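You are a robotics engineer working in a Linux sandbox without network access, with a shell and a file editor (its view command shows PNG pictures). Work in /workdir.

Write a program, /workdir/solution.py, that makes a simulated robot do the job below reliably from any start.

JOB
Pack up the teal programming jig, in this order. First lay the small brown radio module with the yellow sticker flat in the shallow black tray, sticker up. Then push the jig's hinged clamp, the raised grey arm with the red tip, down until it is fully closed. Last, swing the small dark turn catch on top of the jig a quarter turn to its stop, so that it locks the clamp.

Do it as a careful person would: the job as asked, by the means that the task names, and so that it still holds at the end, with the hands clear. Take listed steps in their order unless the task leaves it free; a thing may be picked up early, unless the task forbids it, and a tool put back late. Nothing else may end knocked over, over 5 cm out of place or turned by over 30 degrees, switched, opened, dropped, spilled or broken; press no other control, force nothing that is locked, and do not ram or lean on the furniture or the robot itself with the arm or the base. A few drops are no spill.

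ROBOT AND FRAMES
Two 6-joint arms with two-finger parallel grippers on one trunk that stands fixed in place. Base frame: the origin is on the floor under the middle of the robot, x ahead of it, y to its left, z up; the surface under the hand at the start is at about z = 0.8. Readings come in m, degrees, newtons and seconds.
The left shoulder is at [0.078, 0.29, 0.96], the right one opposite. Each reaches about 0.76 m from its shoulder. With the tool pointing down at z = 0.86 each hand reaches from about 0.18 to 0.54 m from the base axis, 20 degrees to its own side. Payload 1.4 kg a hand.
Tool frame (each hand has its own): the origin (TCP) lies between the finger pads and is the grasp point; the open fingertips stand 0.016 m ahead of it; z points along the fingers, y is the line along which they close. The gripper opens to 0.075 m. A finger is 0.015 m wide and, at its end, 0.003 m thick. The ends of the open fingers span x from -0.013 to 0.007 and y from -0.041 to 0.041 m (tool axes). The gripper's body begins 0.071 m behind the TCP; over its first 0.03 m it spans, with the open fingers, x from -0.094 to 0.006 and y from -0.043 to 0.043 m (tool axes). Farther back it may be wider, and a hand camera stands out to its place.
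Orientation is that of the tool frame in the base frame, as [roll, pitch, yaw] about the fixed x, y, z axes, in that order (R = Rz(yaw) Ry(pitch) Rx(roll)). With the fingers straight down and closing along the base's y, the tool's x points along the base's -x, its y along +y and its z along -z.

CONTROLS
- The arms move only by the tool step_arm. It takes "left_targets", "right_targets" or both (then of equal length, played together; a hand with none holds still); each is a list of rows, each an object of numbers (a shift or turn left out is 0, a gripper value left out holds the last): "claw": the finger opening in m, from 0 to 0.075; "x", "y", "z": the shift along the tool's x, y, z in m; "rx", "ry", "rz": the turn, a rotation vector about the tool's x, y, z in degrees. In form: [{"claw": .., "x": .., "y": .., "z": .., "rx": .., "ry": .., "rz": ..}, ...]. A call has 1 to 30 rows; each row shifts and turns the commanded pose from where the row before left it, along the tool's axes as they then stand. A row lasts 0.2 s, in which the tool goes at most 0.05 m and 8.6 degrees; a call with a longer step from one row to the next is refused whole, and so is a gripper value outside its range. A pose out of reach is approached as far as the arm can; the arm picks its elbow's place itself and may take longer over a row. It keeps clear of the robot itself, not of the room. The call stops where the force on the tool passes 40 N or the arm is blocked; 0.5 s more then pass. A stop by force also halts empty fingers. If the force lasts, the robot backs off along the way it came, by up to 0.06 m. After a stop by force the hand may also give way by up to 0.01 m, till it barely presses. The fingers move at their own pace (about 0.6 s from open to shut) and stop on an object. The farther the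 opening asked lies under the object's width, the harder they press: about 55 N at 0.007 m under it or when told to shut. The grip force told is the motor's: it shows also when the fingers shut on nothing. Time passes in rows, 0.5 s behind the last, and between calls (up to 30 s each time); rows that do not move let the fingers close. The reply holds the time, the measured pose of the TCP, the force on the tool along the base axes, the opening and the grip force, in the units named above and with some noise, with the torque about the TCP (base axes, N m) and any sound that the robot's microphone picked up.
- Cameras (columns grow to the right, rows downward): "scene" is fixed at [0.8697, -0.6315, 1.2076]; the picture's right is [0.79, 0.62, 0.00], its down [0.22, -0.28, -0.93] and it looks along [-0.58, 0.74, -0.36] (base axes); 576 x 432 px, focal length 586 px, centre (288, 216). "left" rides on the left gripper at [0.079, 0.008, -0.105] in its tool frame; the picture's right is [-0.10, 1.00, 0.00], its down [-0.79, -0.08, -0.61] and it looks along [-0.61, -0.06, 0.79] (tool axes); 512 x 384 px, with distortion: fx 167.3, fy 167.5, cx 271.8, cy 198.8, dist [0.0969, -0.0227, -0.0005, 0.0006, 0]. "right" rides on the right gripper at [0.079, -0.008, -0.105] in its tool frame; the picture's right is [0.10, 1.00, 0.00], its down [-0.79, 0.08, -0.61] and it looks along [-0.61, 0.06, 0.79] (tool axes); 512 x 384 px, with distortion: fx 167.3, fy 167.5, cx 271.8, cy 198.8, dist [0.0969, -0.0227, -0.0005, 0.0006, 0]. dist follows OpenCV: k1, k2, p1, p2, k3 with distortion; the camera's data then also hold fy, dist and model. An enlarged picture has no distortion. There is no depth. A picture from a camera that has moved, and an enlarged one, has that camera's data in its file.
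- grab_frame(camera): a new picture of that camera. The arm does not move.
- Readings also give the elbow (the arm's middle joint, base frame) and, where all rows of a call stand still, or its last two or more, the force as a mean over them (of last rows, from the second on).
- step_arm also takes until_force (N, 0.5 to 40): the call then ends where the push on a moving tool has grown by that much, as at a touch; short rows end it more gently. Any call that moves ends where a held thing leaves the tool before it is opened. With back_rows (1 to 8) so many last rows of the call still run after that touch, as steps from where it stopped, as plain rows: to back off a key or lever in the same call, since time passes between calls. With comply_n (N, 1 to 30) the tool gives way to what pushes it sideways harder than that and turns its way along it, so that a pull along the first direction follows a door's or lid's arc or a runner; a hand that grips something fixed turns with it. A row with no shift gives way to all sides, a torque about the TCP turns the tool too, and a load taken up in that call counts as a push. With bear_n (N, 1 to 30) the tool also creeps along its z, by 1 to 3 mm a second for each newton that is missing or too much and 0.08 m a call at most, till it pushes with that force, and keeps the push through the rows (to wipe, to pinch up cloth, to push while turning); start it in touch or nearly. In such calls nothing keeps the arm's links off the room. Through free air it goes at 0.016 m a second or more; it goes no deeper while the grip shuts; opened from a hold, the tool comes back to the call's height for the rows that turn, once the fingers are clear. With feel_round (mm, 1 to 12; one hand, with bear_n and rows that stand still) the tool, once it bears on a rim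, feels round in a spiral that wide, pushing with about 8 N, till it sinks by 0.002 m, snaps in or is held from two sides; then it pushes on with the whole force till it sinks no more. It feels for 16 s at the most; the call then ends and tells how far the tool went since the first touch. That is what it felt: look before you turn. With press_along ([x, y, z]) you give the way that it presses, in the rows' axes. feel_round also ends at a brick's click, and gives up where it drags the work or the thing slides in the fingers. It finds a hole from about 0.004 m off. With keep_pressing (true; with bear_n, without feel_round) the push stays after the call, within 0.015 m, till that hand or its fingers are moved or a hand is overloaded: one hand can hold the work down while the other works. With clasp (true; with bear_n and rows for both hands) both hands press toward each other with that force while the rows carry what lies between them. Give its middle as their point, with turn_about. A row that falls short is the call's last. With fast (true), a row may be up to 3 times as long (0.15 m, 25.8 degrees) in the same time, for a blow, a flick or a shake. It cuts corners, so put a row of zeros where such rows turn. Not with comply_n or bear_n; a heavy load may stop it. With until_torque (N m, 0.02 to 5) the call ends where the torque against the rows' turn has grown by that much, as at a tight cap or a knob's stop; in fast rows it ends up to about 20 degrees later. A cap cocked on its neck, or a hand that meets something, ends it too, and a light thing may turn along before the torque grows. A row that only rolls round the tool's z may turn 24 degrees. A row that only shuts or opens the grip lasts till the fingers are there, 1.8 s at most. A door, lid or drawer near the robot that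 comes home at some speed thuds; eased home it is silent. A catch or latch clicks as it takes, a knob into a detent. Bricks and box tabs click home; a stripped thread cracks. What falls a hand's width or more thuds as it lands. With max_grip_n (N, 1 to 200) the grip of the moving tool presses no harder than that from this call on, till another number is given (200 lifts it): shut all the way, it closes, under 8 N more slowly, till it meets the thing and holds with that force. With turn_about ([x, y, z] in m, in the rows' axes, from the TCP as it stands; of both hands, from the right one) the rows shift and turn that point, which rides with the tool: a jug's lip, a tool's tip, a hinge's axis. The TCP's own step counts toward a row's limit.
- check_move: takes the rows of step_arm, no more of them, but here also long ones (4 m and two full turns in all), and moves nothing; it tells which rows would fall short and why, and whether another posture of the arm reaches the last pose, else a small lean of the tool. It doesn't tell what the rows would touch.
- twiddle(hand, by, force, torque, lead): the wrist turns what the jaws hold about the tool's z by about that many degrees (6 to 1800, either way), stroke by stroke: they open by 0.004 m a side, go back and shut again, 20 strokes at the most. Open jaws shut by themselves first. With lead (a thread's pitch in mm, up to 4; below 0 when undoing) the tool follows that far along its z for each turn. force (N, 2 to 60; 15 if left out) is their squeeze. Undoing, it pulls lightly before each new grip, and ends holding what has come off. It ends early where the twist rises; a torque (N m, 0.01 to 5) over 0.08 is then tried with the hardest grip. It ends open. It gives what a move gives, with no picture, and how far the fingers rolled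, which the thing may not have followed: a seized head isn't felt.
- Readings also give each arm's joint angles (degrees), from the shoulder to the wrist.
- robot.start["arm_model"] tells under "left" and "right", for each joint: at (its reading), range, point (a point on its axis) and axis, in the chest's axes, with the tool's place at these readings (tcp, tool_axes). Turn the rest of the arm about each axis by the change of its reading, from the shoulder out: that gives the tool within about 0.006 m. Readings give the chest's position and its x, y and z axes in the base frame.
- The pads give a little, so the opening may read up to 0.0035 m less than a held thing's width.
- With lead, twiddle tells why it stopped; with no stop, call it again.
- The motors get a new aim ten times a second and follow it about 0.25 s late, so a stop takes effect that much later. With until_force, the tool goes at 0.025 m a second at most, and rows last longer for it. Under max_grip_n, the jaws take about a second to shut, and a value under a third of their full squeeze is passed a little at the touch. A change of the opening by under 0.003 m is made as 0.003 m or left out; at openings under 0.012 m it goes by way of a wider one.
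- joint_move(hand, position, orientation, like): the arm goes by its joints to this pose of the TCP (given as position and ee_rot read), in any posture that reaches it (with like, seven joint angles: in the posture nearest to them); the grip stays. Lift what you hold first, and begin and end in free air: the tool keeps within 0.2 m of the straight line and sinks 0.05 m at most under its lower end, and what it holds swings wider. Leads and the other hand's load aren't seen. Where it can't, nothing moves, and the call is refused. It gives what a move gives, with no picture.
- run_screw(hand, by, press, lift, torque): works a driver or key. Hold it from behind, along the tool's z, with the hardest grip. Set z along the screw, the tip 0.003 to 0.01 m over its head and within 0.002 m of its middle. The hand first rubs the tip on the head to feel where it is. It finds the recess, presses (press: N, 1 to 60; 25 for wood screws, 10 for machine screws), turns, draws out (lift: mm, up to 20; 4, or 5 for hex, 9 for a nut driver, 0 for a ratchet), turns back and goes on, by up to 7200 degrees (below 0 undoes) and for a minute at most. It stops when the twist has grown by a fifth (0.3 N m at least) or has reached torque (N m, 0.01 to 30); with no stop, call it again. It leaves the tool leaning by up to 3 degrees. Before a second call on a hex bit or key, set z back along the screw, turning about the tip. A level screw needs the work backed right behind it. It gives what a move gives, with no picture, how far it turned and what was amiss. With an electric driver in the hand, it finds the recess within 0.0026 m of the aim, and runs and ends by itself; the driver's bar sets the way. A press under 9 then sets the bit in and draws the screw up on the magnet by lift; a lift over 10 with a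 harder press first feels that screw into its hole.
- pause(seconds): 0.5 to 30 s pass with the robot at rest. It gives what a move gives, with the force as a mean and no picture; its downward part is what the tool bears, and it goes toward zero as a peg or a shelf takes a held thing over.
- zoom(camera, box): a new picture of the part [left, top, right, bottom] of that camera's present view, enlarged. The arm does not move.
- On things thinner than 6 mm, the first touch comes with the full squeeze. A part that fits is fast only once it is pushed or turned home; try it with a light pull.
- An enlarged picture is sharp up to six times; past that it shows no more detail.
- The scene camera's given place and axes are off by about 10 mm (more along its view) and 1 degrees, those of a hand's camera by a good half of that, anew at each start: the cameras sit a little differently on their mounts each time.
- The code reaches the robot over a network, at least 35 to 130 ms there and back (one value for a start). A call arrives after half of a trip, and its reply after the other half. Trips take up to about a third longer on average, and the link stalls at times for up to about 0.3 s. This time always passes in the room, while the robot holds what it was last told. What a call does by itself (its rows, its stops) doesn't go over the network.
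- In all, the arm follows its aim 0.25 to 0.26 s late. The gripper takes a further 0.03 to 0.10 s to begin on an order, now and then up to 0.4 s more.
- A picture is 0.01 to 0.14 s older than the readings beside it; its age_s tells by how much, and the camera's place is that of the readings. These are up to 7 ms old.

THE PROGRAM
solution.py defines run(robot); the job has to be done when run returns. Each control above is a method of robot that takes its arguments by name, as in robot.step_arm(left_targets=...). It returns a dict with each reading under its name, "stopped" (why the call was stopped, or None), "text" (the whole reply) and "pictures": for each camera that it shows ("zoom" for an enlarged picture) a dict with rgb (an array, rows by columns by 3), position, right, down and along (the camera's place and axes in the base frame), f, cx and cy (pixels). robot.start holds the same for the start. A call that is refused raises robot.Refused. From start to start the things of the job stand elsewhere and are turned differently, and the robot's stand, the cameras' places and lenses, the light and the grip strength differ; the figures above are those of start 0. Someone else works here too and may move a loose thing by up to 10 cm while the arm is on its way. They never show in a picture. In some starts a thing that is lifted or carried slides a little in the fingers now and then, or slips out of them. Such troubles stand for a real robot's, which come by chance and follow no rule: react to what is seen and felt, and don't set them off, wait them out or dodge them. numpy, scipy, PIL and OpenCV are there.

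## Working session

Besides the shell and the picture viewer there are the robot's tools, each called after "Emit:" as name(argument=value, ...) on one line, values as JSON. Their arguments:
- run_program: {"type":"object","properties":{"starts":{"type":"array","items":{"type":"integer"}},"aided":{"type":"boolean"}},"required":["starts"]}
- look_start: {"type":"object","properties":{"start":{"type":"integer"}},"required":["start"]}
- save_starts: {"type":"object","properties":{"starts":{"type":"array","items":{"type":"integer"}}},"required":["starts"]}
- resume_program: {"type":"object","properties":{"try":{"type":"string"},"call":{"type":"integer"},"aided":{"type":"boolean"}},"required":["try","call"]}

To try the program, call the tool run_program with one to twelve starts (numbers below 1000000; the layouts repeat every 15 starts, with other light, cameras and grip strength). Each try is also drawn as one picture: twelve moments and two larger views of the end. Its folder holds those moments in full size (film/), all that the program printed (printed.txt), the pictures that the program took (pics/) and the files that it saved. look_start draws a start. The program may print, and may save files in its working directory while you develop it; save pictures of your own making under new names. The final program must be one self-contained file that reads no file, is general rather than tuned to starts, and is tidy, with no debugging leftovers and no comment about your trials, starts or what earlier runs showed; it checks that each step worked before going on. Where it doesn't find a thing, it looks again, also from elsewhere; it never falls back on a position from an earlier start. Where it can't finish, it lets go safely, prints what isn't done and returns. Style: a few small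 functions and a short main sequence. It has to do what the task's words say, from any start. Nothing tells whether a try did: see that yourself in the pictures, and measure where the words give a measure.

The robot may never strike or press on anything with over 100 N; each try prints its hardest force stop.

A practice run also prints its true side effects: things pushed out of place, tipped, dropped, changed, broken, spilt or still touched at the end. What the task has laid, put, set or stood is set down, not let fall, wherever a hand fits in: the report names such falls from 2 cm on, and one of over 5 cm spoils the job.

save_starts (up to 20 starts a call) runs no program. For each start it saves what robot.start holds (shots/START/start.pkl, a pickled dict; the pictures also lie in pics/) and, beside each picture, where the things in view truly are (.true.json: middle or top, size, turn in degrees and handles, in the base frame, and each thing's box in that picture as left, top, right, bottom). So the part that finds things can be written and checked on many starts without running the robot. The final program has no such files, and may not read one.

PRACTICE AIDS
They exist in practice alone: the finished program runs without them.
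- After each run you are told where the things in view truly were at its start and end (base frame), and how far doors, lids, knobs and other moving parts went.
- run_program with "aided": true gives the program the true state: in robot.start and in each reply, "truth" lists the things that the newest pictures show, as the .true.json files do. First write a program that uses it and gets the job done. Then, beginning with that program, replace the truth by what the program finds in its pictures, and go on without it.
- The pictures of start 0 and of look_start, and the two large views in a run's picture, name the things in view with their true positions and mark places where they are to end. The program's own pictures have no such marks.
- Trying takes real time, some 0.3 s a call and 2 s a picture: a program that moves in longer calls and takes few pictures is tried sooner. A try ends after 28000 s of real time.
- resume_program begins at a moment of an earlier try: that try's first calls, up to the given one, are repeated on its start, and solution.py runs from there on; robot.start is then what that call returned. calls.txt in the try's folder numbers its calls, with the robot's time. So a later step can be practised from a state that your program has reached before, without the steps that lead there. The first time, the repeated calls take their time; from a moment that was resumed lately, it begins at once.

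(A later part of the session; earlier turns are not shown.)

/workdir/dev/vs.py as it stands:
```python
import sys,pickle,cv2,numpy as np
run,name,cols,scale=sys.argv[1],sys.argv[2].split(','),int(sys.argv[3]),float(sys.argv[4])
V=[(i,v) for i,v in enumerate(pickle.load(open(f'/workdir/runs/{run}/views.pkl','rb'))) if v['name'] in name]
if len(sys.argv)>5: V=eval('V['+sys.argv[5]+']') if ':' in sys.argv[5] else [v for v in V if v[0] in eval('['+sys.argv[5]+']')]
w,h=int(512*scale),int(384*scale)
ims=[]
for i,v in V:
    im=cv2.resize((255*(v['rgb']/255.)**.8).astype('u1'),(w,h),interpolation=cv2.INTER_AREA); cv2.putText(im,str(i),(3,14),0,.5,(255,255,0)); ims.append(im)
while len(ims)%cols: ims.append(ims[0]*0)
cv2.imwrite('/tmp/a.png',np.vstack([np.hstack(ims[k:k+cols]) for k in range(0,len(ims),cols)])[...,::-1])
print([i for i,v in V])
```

```bash
cd /workdir/runs; for s in 4 6 11; do echo == $s; tail -n +3 012_start$s/log.txt; done; cd ../dev; python3 vs.py 012_start4 left,right,scene 5 0.7 2:
```

```text
== 4
 18s r calibrate/park n30 at [ 380.8 -252.8 1008.7] err [-1.3 -1.2  1.9] F [0.9 1.4 2.6] w 74.9
 22s r calibrate/park n21 at [ 378.  -399.4 1052.9] err [-2.   0.6  2.9] F [1.5 0.6 1.4] w 74.9
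 28s r calibrate/park n19 at [ 380.3 -401.  1044.8] err [ 0.3 -1.  -5.2] F [-0.1  2.3 -2.5] w 74.9
 36s r search/views_around n30 at [ 375.7 -244.3 1003.7] err [-0.6  0.8 -3.3] F [-2.4 -0.9 -1.9] w 74.9
 42s r search/views_around n26 at [ 299.1 -149.6  996.7] err [-0.9  0.4 -3.3] F [-3.9 -4.2 -4.1] w 74.9
   find_module #3 [431.8  67.4 786.3] tilt [0.3 0.6] yaw 6
   find_tray #3 [391.3 -98.1 787.6] tilt [-0. -2.] yaw 156
 51s r carry_module/park n30 at [ 388.5 -310.4 1023.4] err [-1.8 -0.5  2.2] F [1.8 0.6 2.3] w 74.9
 54s r carry_module/park n14 at [ 378.2 -401.9 1052.6] err [-1.8 -1.9  2.6] F [1.1 2.2 3. ] w 74.9
 61s l carry_module n30 at [ 494.6  201.9 1029.8] err [ 0.6  0.5 -3.5] F [-5.1  1.8 -3.2] w 54.9
 67s l carry_module n30 at [441.3 -48.1 914.8] err [ 0.2 -0.3 -0.3] F [-7.6  7.4 -2.5] w 54.9
 69s l carry_module n8 at [391.4 -98.8 870.2] err [ 0.1 -0.8 -1.5] F [-7.6 10.1 -2.2] w 54.9
   find_tray #4 [406.8 -75.9 798. ] tilt [1.9 2.5] yaw 159
 75s l carry_module n23 at [431.   69.4 870.7] err [-0.8  2.  -0.9] F [ 6.4 -4.  -0.8] w 54.9
 76s l carry_module/close_in n1 at [430.9  69.5 870.6] err [-0.9  2.1 -1. ] F [ 4.1 -2.9  0.1] w 54.9
   find_module #5 [426.3  64.4 806.9] tilt [-2.1  2.5] yaw 11
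 78s l carry_module/close_in n3 at [425.9  63.4 829.4] err [-0.4 -1.  -1.2] F [ 2.4 -0.3  1.9] w 54.9
   find_module #6 [423.9  62.8 804.7] tilt [-2.1  1.6] yaw 11
 80s l carry_module/touch_down n4 at [424.5  62.7 812.4] err [ 0.6 -0.1  2.1] F [-0.5  0.1  1.4] w 54.9
 81s l carry_module/touch_down n1 at [423.4  63.2 807.2] err [-0.4  0.4  0.9] F [ 0.4 -0.2  0.8] w 54.9
 81s l carry_module/touch_down n1 at [423.2  62.5 805.4] err [-0.6 -0.3  3.1] F [-0.7  0.8  3.9] w 54.9
 82s l carry_module/touch_down n1 at [423.3  62.5 805.2] err [-0.5 -0.3  6.9] F [ 2.5 -1.   5.9] w 54.9
 84s l carry_module/grip n1 at [425.8  58.9 804.9] err [ 1.9 -4.   6.5] F [-1.8  2.   3.8] w 30.4
 86s l carry_module n6 at [423.4  61.5 827.6] err [-0.4 -1.3 -0.8] F [-0.5  0.2 -2.8] w 30.4
 89s l carry_module/close_in n10 at [408.3 -75.9 824.3] err [ 1.6 -0.1  2.6] F [ 1.8 -2.2 -0.5] w 30.4
   find_tray #7 [ 800.8 -264.2  800.4] tilt [ 1.3 -0.1] yaw 69
== 6
 19s r calibrate/park n30 at [ 384.2 -228.8 1010. ] err [-1.4 -0.7  1.2] F [0.9 2.  1.7] w 74.9
 25s r calibrate/park n25 at [ 377.6 -401.  1053.5] err [-2.4 -1.   3.5] F [1.9 1.  2.5] w 74.9
 33s r search/views_around n30 at [ 357.2 -212.7  997.9] err [ 0.6  1.2 -3.8] F [-3.3 -2.9 -4.9] w 74.9
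 36s r search/views_around n14 at [ 300.5 -149.9  997.7] err [ 0.5  0.1 -2.3] F [-2.8 -2.3 -2.9] w 74.9
   find_module #2 [491.4  41.3 770.7] tilt [0.2 0.7] yaw 1
   find_tray #2 [ 486.2 -191.4  759.3] tilt [0.2 0.2] yaw -0
 44s r carry_module n21 at [ 484.3 -192.5  870.4] err [-1.9 -1.1 -2.3] F [1.  1.1 2.5] w 55.0
   find_tray #3 [ 479.3 -179.8  802.9] tilt [-1.3  2. ] yaw -1
 51s r carry_module n30 at [500.9  16.2 874. ] err [-0.4  1.  -1.6] F [-6.4 -5.  -1.4] w 55.0
 52s r carry_module n4 at [490.3  42.  870.9] err [-1.1  0.7 -1.9] F [-9.  -9.1 -2.2] w 55.0
 53s r carry_module/close_in n1 at [490.4  42.  871. ] err [-1.   0.8 -1.8] F [-5.8 -5.  -1.2] w 55.0
   find_module #4 [485.5  44.2 796.1] tilt [-0.8  5.8] yaw 2
 56s r carry_module/close_in n4 at [487.5  44.4 828.4] err [2.  0.3 7.5] F [2.7 2.1 2.2] w 55.0
   find_module #5 [499.9  47.  783.4] tilt [-0.2  0.6] yaw 3
 58s r carry_module/close_in n2 at [497.   44.  801.4] err [-2.9 -2.9 -6.7] F [1.4 2.1 0.5] w 55.0
   find_module #6 [503.8  46.4 786.1] tilt [0.  0.9] yaw 2
 60s r carry_module/touch_down n3 at [503.9  48.  796.5] err [0.  1.5 3.7] F [-8.5 -6.8  2.1] w 55.0
 61s r carry_module/touch_down n1 at [503.6  47.8 796.3] err [-0.2  1.4  7.5] F [-7.  -5.1  4.9] w 55.0
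 63s r carry_module/grip n1 at [505.5  46.2 796.4] err [ 1.7 -0.2  7.6] F [1.3 0.7 4.4] w 30.4
 66s r carry_module n5 at [505.8  47.3 811.2] err [2.  0.9 0.4] F [-0.5  0.1 -2.1] w 30.4
 69s r carry_module/close_in n16 at [ 476.5 -179.   828.2] err [-2.8  0.8  0.5] F [ 7.6  2.5 -2.1] w 30.4
   find_tray #7 [ 487.9 -172.   784.4] tilt [1.2 3.5] yaw -0
 71s r carry_module/close_in n2 at [ 484.3 -172.2  807.1] err [-3.6 -0.2 -2. ] F [-3.8 -2.8  0.9] w 30.4
   find_tray #8 [ 488.  -170.5  785.4] tilt [1.3 3.6] yaw 0
 73s r carry_module/touch_down n3 at [ 490.8 -170.4  796.8] err [2.8 0.1 2.7] F [-0.9  0.2  2.5] w 30.4
 74s r carry_module/touch_down n1 at [ 491.6 -169.8  796.4] err [3.6 0.7 6.2] F [ 0.5 -0.1  3.3] w 30.4
 75s r carry_module/grip n1 at [ 492.6 -169.6  796.4] err [4.6 1.  6.2] F [ 0.7 -0.4  3.5] w 45.2
 77s r carry_module n7 at [ 490.8 -169.   860.4] err [2.8 1.5 2.2] F [-4.1 -1.4 -2.1] w 45.2
   find_module #9 [ 474.3 -168.3  795.2] tilt [-0.3  5.7] yaw 1
   find_tray #9 [ 485.1 -167.4  783.8] tilt [1.2 3.2] yaw 0
== 11
 19s r calibrate/park n30 at [ 380.5 -246.3 1010.4] err [-1.5 -0.4  3.2] F [3.9 3.  3.9] w 75.0
 24s r calibrate/park n22 at [ 377.9 -399.7 1052.9] err [-2.1  0.3  2.9] F [0.6 1.5 2.1] w 75.0
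 32s r search/views_around n30 at [ 356.4 -213.1  998.4] err [-0.3  0.7 -3.2] F [-3.4 -2.1 -3.1] w 75.0
 36s r search/views_around n14 at [ 299.8 -148.7  996.4] err [-0.2  1.3 -3.6] F [-2.8 -2.9 -2.1] w 75.0
   find_module #2 [491.7  82.7 804.8] tilt [ 0.  -0.3] yaw 166
   find_tray #2 [353.3 -26.6 791.9] tilt [-0.5  0.6] yaw 40
 45s r carry_module/park n30 at [ 388.9 -308.3 1022.7] err [-1.5  1.5  1.6] F [1.6 1.  2. ] w 75.0
 48s r carry_module/park n14 at [ 378.3 -400.3 1053. ] err [-1.7 -0.3  3. ] F [0.9 0.7 1.6] w 75.0
 55s l carry_module n30 at [444.  206.5 988. ] err [-0.2 -1.4 -4.8] F [-2.6  1.8 -2.3] w 54.9
 61s l carry_module n30 at [380.6   6.4 894. ] err [-1.   1.  -1.2] F [-2.   3.8 -1.2] w 54.9
 63s l carry_module n6 at [353.8 -25.4 870.2] err [ 0.5  1.2 -0.9] F [-4.7  6.7 -1.6] w 54.9
   find_tray #3 [348.2 -21.2 795.3] tilt [ 1.3 -0.9] yaw 38
 69s l carry_module n25 at [489.3  82.7 869.2] err [-2.3 -0.  -1.9] F [ 1.6 -1.1  0.2] w 54.9
 70s l carry_module/close_in n1 at [489.6  83.2 869.1] err [-2.   0.5 -2. ] F [-5.   1.6  0.4] w 54.9
   find_module #4 [494.5  97.5 803.5] tilt [-0.4 -3.5] yaw 165
 72s l carry_module/close_in n4 at [498.1  97.3 830.6] err [ 3.6 -0.2  3.9] F [ 1.3 -0.9  2.5] w 54.9
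   find_module #5 [495.2  97.6 801.6] tilt [ 0.2 -2.8] yaw 165
 74s l carry_module/touch_down n5 at [491.5  98.9 802.9] err [-3.7  1.3 -3.8] F [-9.1  3.6  0.5] w 54.9
 75s l carry_module/touch_down n1 at [491.1  98.7 801.2] err [-4.1  1.  -1.5] F [-4.3  1.7  2.6] w 54.9
 76s l carry_module/touch_down n1 at [490.8  98.3 800.9] err [-4.4  0.7  2.2] F [3.3 0.  5.6] w 54.9
 78s l carry_module/grip n1 at [491.7  97.6 800.9] err [-3.5 -0.   2.2] F [-1.9  1.2  3.6] w 30.4
 80s l carry_module n6 at [492.1  97.4 820.5] err [-3.1 -0.2 -4.2] F [ 0.3  0.5 -1.5] w 30.4
 83s l carry_module/close_in n13 at [348.1 -21.4 820.1] err [-0.1 -0.2  1.7] F [-0.5  1.8 -1.4] w 30.4
   find_tray #6 [349.8 -22.6 797.2] tilt [ 1.4 -0.3] yaw 38
 85s l carry_module/touch_down n4 at [349.  -22.  805.1] err [-0.7  0.6  0.8] F [ 1.7 -2.5  3.5] w 30.4
 86s l carry_module/touch_down n1 at [349.1 -22.  804.9] err [-0.6  0.6  4.6] F [ 2.6 -3.5  4.6] w 30.4
 88s l carry_module/grip n1 at [349.8 -23.3 805.7] err [ 0.  -0.7  5.4] F [-0.3  0.   1.2] w 44.6
 90s l carry_module n7 at [351.8 -22.6 866.4] err [ 2.  -0.  -1.9] F [ 0.6 -1.1 -1.5] w 44.6
   find_module #7 [349.8 -14.8 808. ] tilt [-0. -3.] yaw -150
   find_tray #7 [347.7 -15.9 795.8] tilt [ 1.6 -0.7] yaw 39
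[2, 3, 4, 5, 6, 7]
```

View /tmp/a.png

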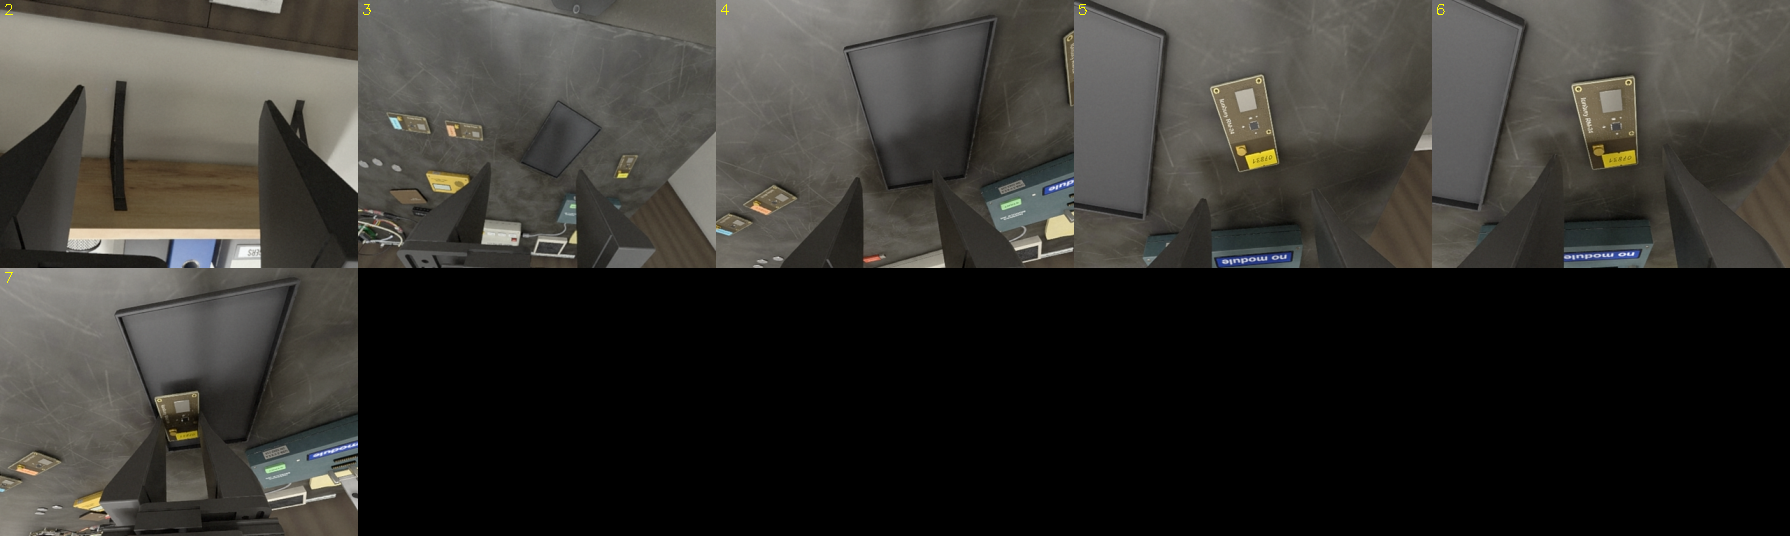

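```bash
cd /workdir/dev; ls; cat p1_core.py
```

```text
a2.py
ba.pkl
ba.py
ba2.py
base.py
devtail.py
dry.py
e1.py
e2.py
e3.py
e4.py
e5.py
e6.py
fing.py
kin.py
ld.py
off.py
old
p1_core.py
p2_jig.py
p3_mod.py
p4_move.py
rect.py
sheet.py
t1.py
t10.py
t11.py
t2.py
t3.py
t4.py
t5.py
t6.py
t7.py
t8.py
t9.py
vis.py
vs.py
vt.py
"""Pack up the programming jig: module into the tray, clamp down, catch turned."""
import itertools

import cv2
import numpy as np
from scipy.ndimage import gaussian_filter1d, map_coordinates
from scipy.optimize import least_squares
from scipy.spatial.transform import Rotation

MM = 0.001
TABLE_Z = 0.8
OPEN = 0.075
inv = np.linalg.inv


class Trouble(Exception):
    """A step cannot be done."""


# ---------------------------------------------------------------- geometry

def frame(turn=(0, 0, 0), at=(0, 0, 0)):
    """Pose from a rotation vector in degrees (or a matrix) and a position."""
    pose = np.eye(4)
    pose[:3, :3] = turn if np.ndim(turn) == 2 else cv2.Rodrigues(np.radians(np.array(turn, float)))[0]
    pose[:3, 3] = at
    return pose


def apply(pose, points):
    return np.asarray(points) @ pose[:3, :3].T + pose[:3, 3]


def turn_of(pose):
    return Rotation.from_matrix(pose[:3, :3]).as_rotvec(degrees=True)


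def yaw_of(pose):
    return np.degrees(np.arctan2(pose[1, 0], pose[0, 0]))


def gap(a, b):
    return np.linalg.norm(a[:3, 3] - b[:3, 3])


def hand_pose(at, heading=0, tilt=0):
    """Fingertips at a point, pointing down, then leaned forward and swung to a heading."""
    return frame((0, 0, heading), at) @ frame((0, 180 - tilt, 0))


def raised(pose, height):
    return frame(at=(0, 0, height)) @ pose


# ---------------------------------------------------------------- arm

class Arm:
    """One arm. Its poses are those of the point midway between the fingertips."""

    JOINTS = [0, 1, 3, 4, 5, 6]
    PLAY = np.array([0.2, 0.8, 0.35, 0.14, 0.2, 0.22])  # degrees by which friction holds a joint back
    TIP = frame(at=(0, 0, 0.016))

    def __init__(self, robot, side):
        self.robot, self.side = robot, side
        self.sign = 1 if side == "left" else -1
        model, chest = robot.start["arm_model"][side], np.array(robot.start["chest position"])
        self.zero, self.range, points, axes = (
            np.array(model[key])[self.JOINTS] for key in ("at", "range", "point", "axis"))
        self.range[2, 0] = 20  # keeps the elbow from stretching straight
        self.points, self.axes = points + chest, axes / np.linalg.norm(axes, axis=1)[:, None]
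        home = frame(np.array(model["tool_axes"]).T, model["tcp"] + chest) @ self.TIP
        self.home = frame(turn_of(home), home[:3, 3])
        self.read(robot.start)
        self.lens = robot.start["pictures"][side]
        self.eye, self.mount = inv(self.pose) @ camera_of(self.lens), np.eye(4)
        self.command, self.q, self.slack, self.bias = self.pose, self.zero, np.zeros(6), np.zeros(6)

    def read(self, reply):
        turn = Rotation.from_euler("xyz", reply[self.side + "_ee_rot"], degrees=True).as_matrix()
        self.pose = frame(turn, reply[self.side + "_position"]) @ self.TIP
        self.width = reply[self.side + "_grip_width"]

    def forward(self, q):
        """Fingertip pose and Jacobian at these joint angles."""
        link, axes, points = np.eye(4), [], []
        for axis, point, angle in zip(self.axes, self.points, q - self.zero):
            axes.append(link[:3, :3] @ axis)
            points.append(apply(link, point))
            step = frame(axis * angle)
            step[:3, 3] = point - step[:3, :3] @ point
            link = link @ step
        pose = link @ self.home
        return pose, np.vstack([np.radians(np.cross(axes, pose[:3, 3] - points)).T / MM, np.transpose(axes)])

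    def solve(self, goal, q, margin=1.5):
        """Joint angles near q for a pose, or None if it is out of reach."""
        for _ in range(25):
            pose, jacobian = self.forward(q)
            error = np.r_[(goal[:3, 3] - pose[:3, 3]) / MM, turn_of(goal @ inv(pose))]
            if np.abs(error).max() < 0.02:
                return q
            step = np.linalg.lstsq(jacobian, error, rcond=1e-3)[0]
            q = np.clip(q + step / max(1, np.abs(step).max() / 30), *(self.range + [margin, -margin]).T)
        return None

    def route(self, q, goals, step, margin=1.5):
        """Joint angles along straight lines from q through these poses, or None if they leave the reach."""
        path, start = [], self.forward(q)[0]
        for goal in goals:
            turn, shift = turn_of(goal @ inv(start)), goal[:3, 3] - start[:3, 3]
            count = int(max(np.linalg.norm(shift) / step, np.linalg.norm(turn) / 5)) + 1
            for part in np.linspace(0, 1, count + 1)[1:]:
                pose = frame(frame(turn * part)[:3, :3] @ start[:3, :3], start[:3, 3] + shift * part)
                before, q = q, self.solve(pose, q, margin)
                if q is None or np.abs(q - before).max() > 40:
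                    return None
                path.append(q)
            start = goal
        return path

    def reaches(self, first, *goals, margin=6):
        """Whether the first pose and the lines on from it can be reached, with some degrees to spare."""
        q = self.solve(first, self.zero, margin)
        return q is not None and self.route(q, goals, 0.05, margin) is not None

    def play(self, path, claw):
        """Follow a path of joint angles, leading each joint by its friction."""
        if path is None:
            raise Trouble("a place is out of reach")
        for first in range(0, len(path), 30):
            rows = []
            for q in path[first:first + 30]:
                self.slack = np.clip(self.slack + 8 * (q - self.q), -self.PLAY, self.PLAY)
                self.q, command = q, self.forward(q + self.slack + self.bias)[0]
                step = self.TIP @ inv(self.command) @ command @ inv(self.TIP)
                rows.append(dict(zip(("x", "y", "z", "rx", "ry", "rz"), np.r_[step[:3, 3], turn_of(step)].tolist())))
                self.command = command
            if claw is not None:
                rows[0]["claw"] = claw
            self.send(rows)

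    def send(self, rows, **options):
        reply = self.robot.step_arm(**{self.side + "_targets": rows}, **options)
        self.read(reply)
        if reply["stopped"] or "out of reach" in reply["text"]:
            self.q = np.array(reply[self.side + "_joint angles"])[self.JOINTS]
            self.command, self.slack, self.bias = self.pose, np.zeros(6), np.zeros(6)
            raise Trouble(f"the {self.side} arm was stopped ({reply['stopped'] or 'out of reach'})")

    def swing(self, goal, claw=None):
        """Go through free air to a pose, all joints together."""
        q = self.solve(goal, self.zero)
        if q is None:
            raise Trouble("a place is out of reach")
        self.bias = np.zeros(6)
        count = int(np.abs(q - self.q).sum() / 6 + gap(goal, self.pose) / 0.06) + 1
        self.play(np.linspace(self.q, q, count + 1)[1:], claw)

    def glide(self, *goals, step=0.01, claw=None):
        """Go in straight lines through these poses, by about step metres a row."""
        self.play(self.route(self.q, goals, step), claw)

    def anchor(self):
        """In free air: count the next moves from where the arm has really got to."""
        q = self.solve(self.pose, self.q, -5)
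        if q is not None:
            self.bias, self.q = np.clip(self.bias + self.q - q, -1.5, 1.5), q

    def grip(self, width, force=200):
        self.send([{"claw": width}], max_grip_n=force)

    def look(self, point, power):
        """Enlarged hand picture around a point, with the camera's place corrected."""
        view = zoom(self.robot, self.side, dict(self.lens, camera=self.pose @ self.mount @ self.eye), point, power)
        self.pose = view["camera"] @ inv(self.eye)
        return dict(view, camera=self.pose @ self.mount @ self.eye)


# ---------------------------------------------------------------- pictures

def camera_of(picture):
    axes = np.array([picture["right"], picture["down"], picture["along"]]).T
    return frame(Rotation.from_matrix(axes).as_matrix(), picture["position"])


def project(view, points):
    local = apply(inv(view["camera"]), points)
    return local[..., :2] / np.maximum(local[..., 2:], 0.01) * view["f"] + [view["cx"] - 0.5, view["cy"] - 0.5]


def rays(view, pixels):
    flat = (np.asarray(pixels) - [view["cx"] - 0.5, view["cy"] - 0.5]) / view["f"]
    ahead = np.concatenate([flat, np.ones_like(flat[..., :1])], -1) @ view["camera"][:3, :3].T
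    return ahead / np.linalg.norm(ahead, axis=-1, keepdims=True)


def zoom(robot, camera, view, point, power):
    size = np.array(view["rgb"].shape[1::-1])
    half = size / 2 / power
    middle = np.clip(project(view, point), half, size - half)
    box = np.r_[middle - half, middle + half].round().astype(int).tolist()
    picture = robot.zoom(camera=camera, box=box)["pictures"]["zoom"]
    return dict(picture, camera=camera_of(picture))


def tones(rgb):
    """Maps in which things of one colour stand out."""
    r, g, b = cv2.GaussianBlur(rgb.astype(np.float32), (0, 0), 0.7).transpose(2, 0, 1)
    grey = (r + g + b) / 3
    return dict(blue=b - r, green=g - (r + b) / 2, red=r - g, yellow=(r + g) / 2 - b, teal=(g + b) / 2 - r,
                light=grey, dark=-50 * np.log(grey + 10))


def block(tone, middle, size, rounding=0, pose=np.eye(4)):
    """A part of a model: a rounded box (given in mm) that stands out in one tone."""
    corners = np.array(list(itertools.product((-0.5, 0.5), repeat=3))) * (np.array(size) - 2 * rounding)
    return dict(tone=tone, points=apply(pose, (corners + middle) * MM), rounding=rounding * MM)


def outline(view, pose, part):
    """Points along a part's outline as seen, with outward normals and its rounding in pixels."""
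    corners = part["points"]
    pixels = project(view, apply(pose, corners))
    order = part.get("order")
    if order is None:
        order = cv2.convexHull(pixels.astype(np.float32), returnPoints=False)[:, 0]
        order = np.r_[order, order[0]]
    points, normals = [np.zeros((0, 3))], [np.zeros((0, 2))]
    for a, b in zip(order, order[1:]):
        du, dv = pixels[b] - pixels[a]
        length = np.hypot(du, dv)
        if 3 < length < 2000:
            along = np.linspace(0.12, 0.88, max(int(length / 5), 2))[:, None]
            points.append(corners[a] + along * (corners[b] - corners[a]))
            normals.append(np.tile([dv / length, -du / length], (len(along), 1)))
    points = np.vstack(points)
    depth = apply(inv(view["camera"]) @ pose, points)[:, 2]
    return points, np.vstack(normals), part["rounding"] * view["f"] / depth


def drops(image, pixels, normals, reach):
    """Where along each normal the image falls most steeply, and how steeply."""
    offsets = np.arange(-reach - 2, reach + 2.01, 0.25)
    probes = pixels[:, None] + offsets[None, :, None] * normals[:, None]
    profile = map_coordinates(image, [probes[..., 1], probes[..., 0]], order=1, cval=np.nan)
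    slope = np.nan_to_num(-4 * gaussian_filter1d(profile, 2.5, axis=1, order=1))[:, 8:-8]
    best = slope.argmax(1)
    return offsets[best + 8], slope.max(1) * (best > 0) * (best < slope.shape[1] - 1)


def match_edges(view, pose, parts, reach):
    """Model points, their normals and the places (along these) of the edges found near them."""
    if "tones" not in view:
        view["tones"] = tones(view["rgb"])
    found, sought = [], 0
    for part in parts:
        points, normals, rounding = outline(view, pose, part)
        pixels = project(view, apply(pose, points))
        offset, slope = drops(view["tones"][part["tone"]], pixels + rounding[:, None] * normals, normals, reach)
        clear = slope > max(1.5, 0.25 * np.percentile(np.r_[slope, 0], 80))
        found.append((points[clear], normals[clear], ((pixels * normals).sum(1) + offset)[clear]))
        sought += len(points)
    return *(np.concatenate(column) for column in zip(*found)), max(sought, 1)


def fit(view, pose, parts, reaches=(12, 8, 5, 3, 2), stiff=(0.1, 0.1, 0.1, 0.02, 0.02, 0.02)):
    """Lay a model on the picture's edges. Gives its pose and the share of its outline that was met."""
    change, share = np.zeros(6), 0

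    def moved(x):
        return pose @ frame(x[:3], x[3:] * MM)

    for reach in reaches:
        points, normals, places, sought = match_edges(view, moved(change), parts, reach)
        if len(points) < 8:
            return pose, 0

        def misses(x):
            return (project(view, apply(moved(x), points)) * normals).sum(1) - places

        for _ in range(3):
            weight = 1 / np.hypot(1, misses(change) / max(reach / 4, 0.5))
            change = least_squares(lambda x: np.r_[misses(x) * weight, x * stiff], change, method="lm").x
        share = (np.abs(misses(change)) < 1.2).sum() / sought
    return moved(change), share


# ---------------------------------------------------------------- the hand camera's place

FINGER = np.array([[-26.4, 0, -28], [-5.9, 0, 0], [6.5, 0, 0], [6.5, 2.9, 0], [6.5, 6.8, -24], [6.5, 14.8, -44]]) * MM


def park(arm, heading=20):
    arm.swing(hand_pose((0.38, 0.4 * arm.sign, 1.05), heading * arm.sign, 70), OPEN)


def calibrate(arm):
    """Find where the hand camera truly sits, from the outline of the open fingers against the room."""
    finger = FINGER + (0, OPEN / 2, 0)
    parts = [dict(tone="dark", points=finger, rounding=0, order=range(6)),
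             dict(tone="dark", points=finger * (1, -1, 1), rounding=0, order=range(5, -1, -1))]
    for heading in (20, -10, 45, -30):
        park(arm, heading)
        view = arm.look(apply(arm.pose, (0, 0, -0.012)), 3)
        seen, share = max((fit(view, arm.pose @ frame(at=shift), parts, (30, 20, 12, 8, 5, 3, 3), (5, 5, 5, 0.05, 0.05, 0.05))
                           for shift in itertools.product((-0.008, 0, 0.008), repeat=3)), key=lambda f: f[1])
        if share > 0.55:
            arm.mount = inv(seen) @ arm.pose
            return
    raise Trouble(f"the {arm.side} camera does not show its fingers clearly")
```

```bash
cd /workdir/dev; cat p2_jig.py
```

```text
# ---------------------------------------------------------------- finding things

def top_view(view, height, middle, half, pitch):
    """The picture laid out on a level plane, and the place (x, y) of each of its pixels."""
    xs, ys = (np.arange(m - h, m + h, pitch) for m, h in zip(middle, half))
    places = np.stack(np.meshgrid(xs, ys, [height], indexing="ij"), -1)[:, :, 0]
    pixels = project(view, places).astype(np.float32)
    return cv2.remap(view["rgb"], pixels, None, cv2.INTER_LINEAR), places


def on_level(view, pixels, height):
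    """Where the lines of sight through these pixels meet a level plane."""
    eye, ahead = view["camera"][:3, 3], rays(view, pixels)
    return eye + ahead * (height - eye[2]) / np.minimum(ahead[..., 2:], -0.01)


def patches(view, mask, height, least, most):
    """Middles of the mask's patches that, lying at this height, cover least to most square mm."""
    found = []
    for contour in cv2.findContours(mask.astype(np.uint8), cv2.RETR_EXTERNAL, cv2.CHAIN_APPROX_SIMPLE)[0]:
        corners = (contour + [[-0.5, -0.5], [-0.5, 0.5], [0.5, -0.5], [0.5, 0.5]]).reshape(-1, 2)
        shape = cv2.moments(cv2.convexHull((on_level(view, corners, height)[:, :2] / MM).astype(np.float32)))
        if least < shape["m00"] < most:
            found.append(np.array([shape["m10"] / shape["m00"] * MM, shape["m01"] / shape["m00"] * MM, height]))
    return found


def channels(view):
    return cv2.GaussianBlur(view["rgb"].astype(np.float32), (0, 0), 0.6).transpose(2, 0, 1)


def contrast(view, pose, parts):
    """How sharply the picture changes, on average, across a model's outline."""
    if "tones" not in view:
        view["tones"] = tones(view["rgb"])
    steps = []
    for part in parts:
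        points, normals, rounding = outline(view, pose, part)
        pixels = project(view, apply(pose, points)) + rounding[:, None] * normals
        inside, outside = (map_coordinates(view["tones"][part["tone"]], (pixels + side * normals).T[::-1], order=1)
                           for side in (-1.5, 1.5))
        steps.append(np.tanh((inside - outside) / 30))
    return np.r_[np.concatenate(steps), 0].mean()


# ---------------------------------------------------------------- the jig
# Its frame: on the table under its middle, x from the display toward the clamp's hinge, z up.

DISPLAY, KEY = np.array([-36, 28, 28.5]), np.array([-36, -48, 30])
JIG = [block("blue", DISPLAY, (16, 72, 0)), block("green", KEY, (16, 24, 4), 1),
       block("light", (-55, -40, 18.5), (0, 28, 10)), block("teal", (0, 0, 15), (110, 150, 26), 2)]
RED_TIP = np.array([-59.4, 0, 9])
CLAMP = [block("red", RED_TIP, (12, 22, 14), 2)]
WING = [block("dark", (0, 0, 0), (22, 4, 12), 1)]


def clamp_pose(angle):
    return frame((0, angle, 0), np.array([42, 34, 42]) * MM)


def catch_pose(angle):
    """The middle of the catch's wing, with x along the catch's arm."""
    return frame((0, 0, angle - 90), np.array([-4, 62, 57]) * MM)


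def jig_guesses(view):
    """Rough poses of the jig, from a blue display with a green key beside it."""
    r, g, b = channels(view)
    height, eye = TABLE_Z + DISPLAY[2] * MM, view["camera"][:3, 3]
    displays = patches(view, (b > 1.45 * g) & (b > 1.7 * r) & (b > 50), height, 500, 3500)
    keys = patches(view, (g > 1.15 * r) & (g > 1.2 * b) & (g > 90), height, 150, 1800)
    guesses = []
    for display, key in itertools.product(displays, keys):
        scale = np.linalg.norm(DISPLAY - KEY) * MM / np.linalg.norm(display - key)
        if 0.65 < scale < 1.5:
            yaw = np.degrees(np.arctan2(key[0] - display[0], display[1] - key[1]))
            guesses.append(frame((0, 0, yaw), eye + (display - eye) * scale) @ frame(at=-DISPLAY * MM))
    return guesses


def best_fit(view, guesses, parts, least, **options):
    fits = [fit(view, guess, parts, **options) for guess in guesses]
    pose, share = max(fits, key=lambda f: f[1], default=(None, 0))
    print("   share", round(share, 2), len(guesses))
    return pose if share > least else None


def least_tilt(arm, jig, point, heading, start):
    """The smallest tilt, from start on, at which the hand reaches a point of the jig with ease."""
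    for tilt in range(start, 80, 3):
        if arm.reaches([jig @ hand_pose(point, heading, tilt)], margin=8):
            return tilt
    raise Trouble("the jig is out of reach")


def inspect_jig(arm, jig):
    """From just above it: the jig's pose, and the angles of its clamp and its catch."""
    for heading, spot in ((-10, (-45, 45, 100)), (-25, (-55, 70, 110)), (5, (-60, 20, 110))):
        spot = np.array(spot) * MM
        arm.glide(jig @ hand_pose(spot, heading, least_tilt(arm, jig, spot, heading, 35)), step=0.025, claw=OPEN)
        view = arm.look(apply(jig, (-0.01, 0.01, 0.03)), 1.7)
        seen = best_fit(view, [jig] + jig_guesses(view), JIG, 0.5)
        if seen is not None:
            close = arm.look(apply(seen, (0.01, 0.045, 0.068)), 3)
            clamp = max(range(-4, 106), key=lambda angle: contrast(close, seen @ clamp_pose(angle), CLAMP))
            catch = max(range(-6, 91), key=lambda angle: contrast(close, seen @ catch_pose(angle), WING))
            return seen, clamp if clamp < 92 else 105, catch
    raise Trouble("the jig is not to be seen")


def back_off(pose, distance):
    return pose @ frame(at=(0, 0, -distance))


def push_clamp(arm, jig, angle):
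    """Lay the flat side of the shut fingers over the clamp's tip, and draw it over and down."""
    def touch(at, lift):
        edge = apply(clamp_pose(at), (RED_TIP + (-6, 0, 7)) * MM) + (0, 0, lift)
        return jig @ hand_pose(edge, -15, np.interp(at, (0, angle + 1), (42, tilt))) @ frame(at=(-0.0065, 0, 0.009))

    tilt = least_tilt(arm, jig, apply(clamp_pose(angle), RED_TIP * MM) + (0.02, 0, 0.02), -15, 42)
    print("tilt", tilt)
    arm.grip(0)
    arm.glide(back_off(touch(angle, 0.015), 0.03), touch(angle, 0.012), step=0.02)
    arm.settle()
    for at in np.linspace(angle, 0, 8):
        arm.glide(touch(at, -0.01), step=0.005)
        print("push", round(at), arm.force, (arm.pose - touch(at, 0))[:3, 3] / MM)
    for depth in (-15, -20, -30):
        arm.glide(touch(0, depth * MM), step=0.004)
        print("press", arm.force, (arm.pose - touch(0, 0))[:3, 3] / MM)
    arm.glide(touch(0, 0.03))


def twist_catch(arm, jig, angle, to):
    """Take the catch by its wing and turn it as far as the wrist follows."""
    def hold(at):
        return jig @ catch_pose(at) @ hand_pose((0.003, 0, 0.002), 0, tilt)

    tilt = least_tilt(arm, jig, catch_pose(to)[:3, 3], to - 90, 45)
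    arm.glide(back_off(hold(angle), 0.035), step=0.02, claw=0.024)
    arm.glide(hold(angle))
    arm.settle()
    arm.look(arm.pose[:3, 3], 4)
    arm.grip(0, force=12)
    print("pinch", arm.width)
    arm.glide(*map(hold, np.linspace(angle, to, 9)[1:]))
    print("turned", arm.width, arm.force, (arm.pose - hold(to))[:3, 3] / MM)
    arm.look(arm.pose[:3, 3], 4)
    arm.grip(0.02)
    arm.glide(back_off(hold(to), 0.035))


def push_catch(arm, jig):
    """Push the tail of the catch's wing away with the shut fingers, till the catch meets its stop."""
    def touch(ahead):
        spot = catch_pose(0)[:3, 3] + np.array([ahead - 2, 7.5, 1]) * MM
        return jig @ hand_pose(spot, -5, 45) @ frame(at=(0.0059, 0, 0))

    arm.glide(raised(touch(-20), 0.02), step=0.02, claw=0)
    arm.glide(touch(-16))
    arm.settle()
    arm.look(arm.pose[:3, 3], 4)
    for ahead in (-3, 0, 2, 4):
        arm.glide(touch(ahead), step=0.003)
        print("push", arm.force, (arm.pose - touch(0))[:3, 3] / MM)
    arm.look(arm.pose[:3, 3], 4)
    arm.glide(touch(-15), raised(touch(-25), 0.025))
```

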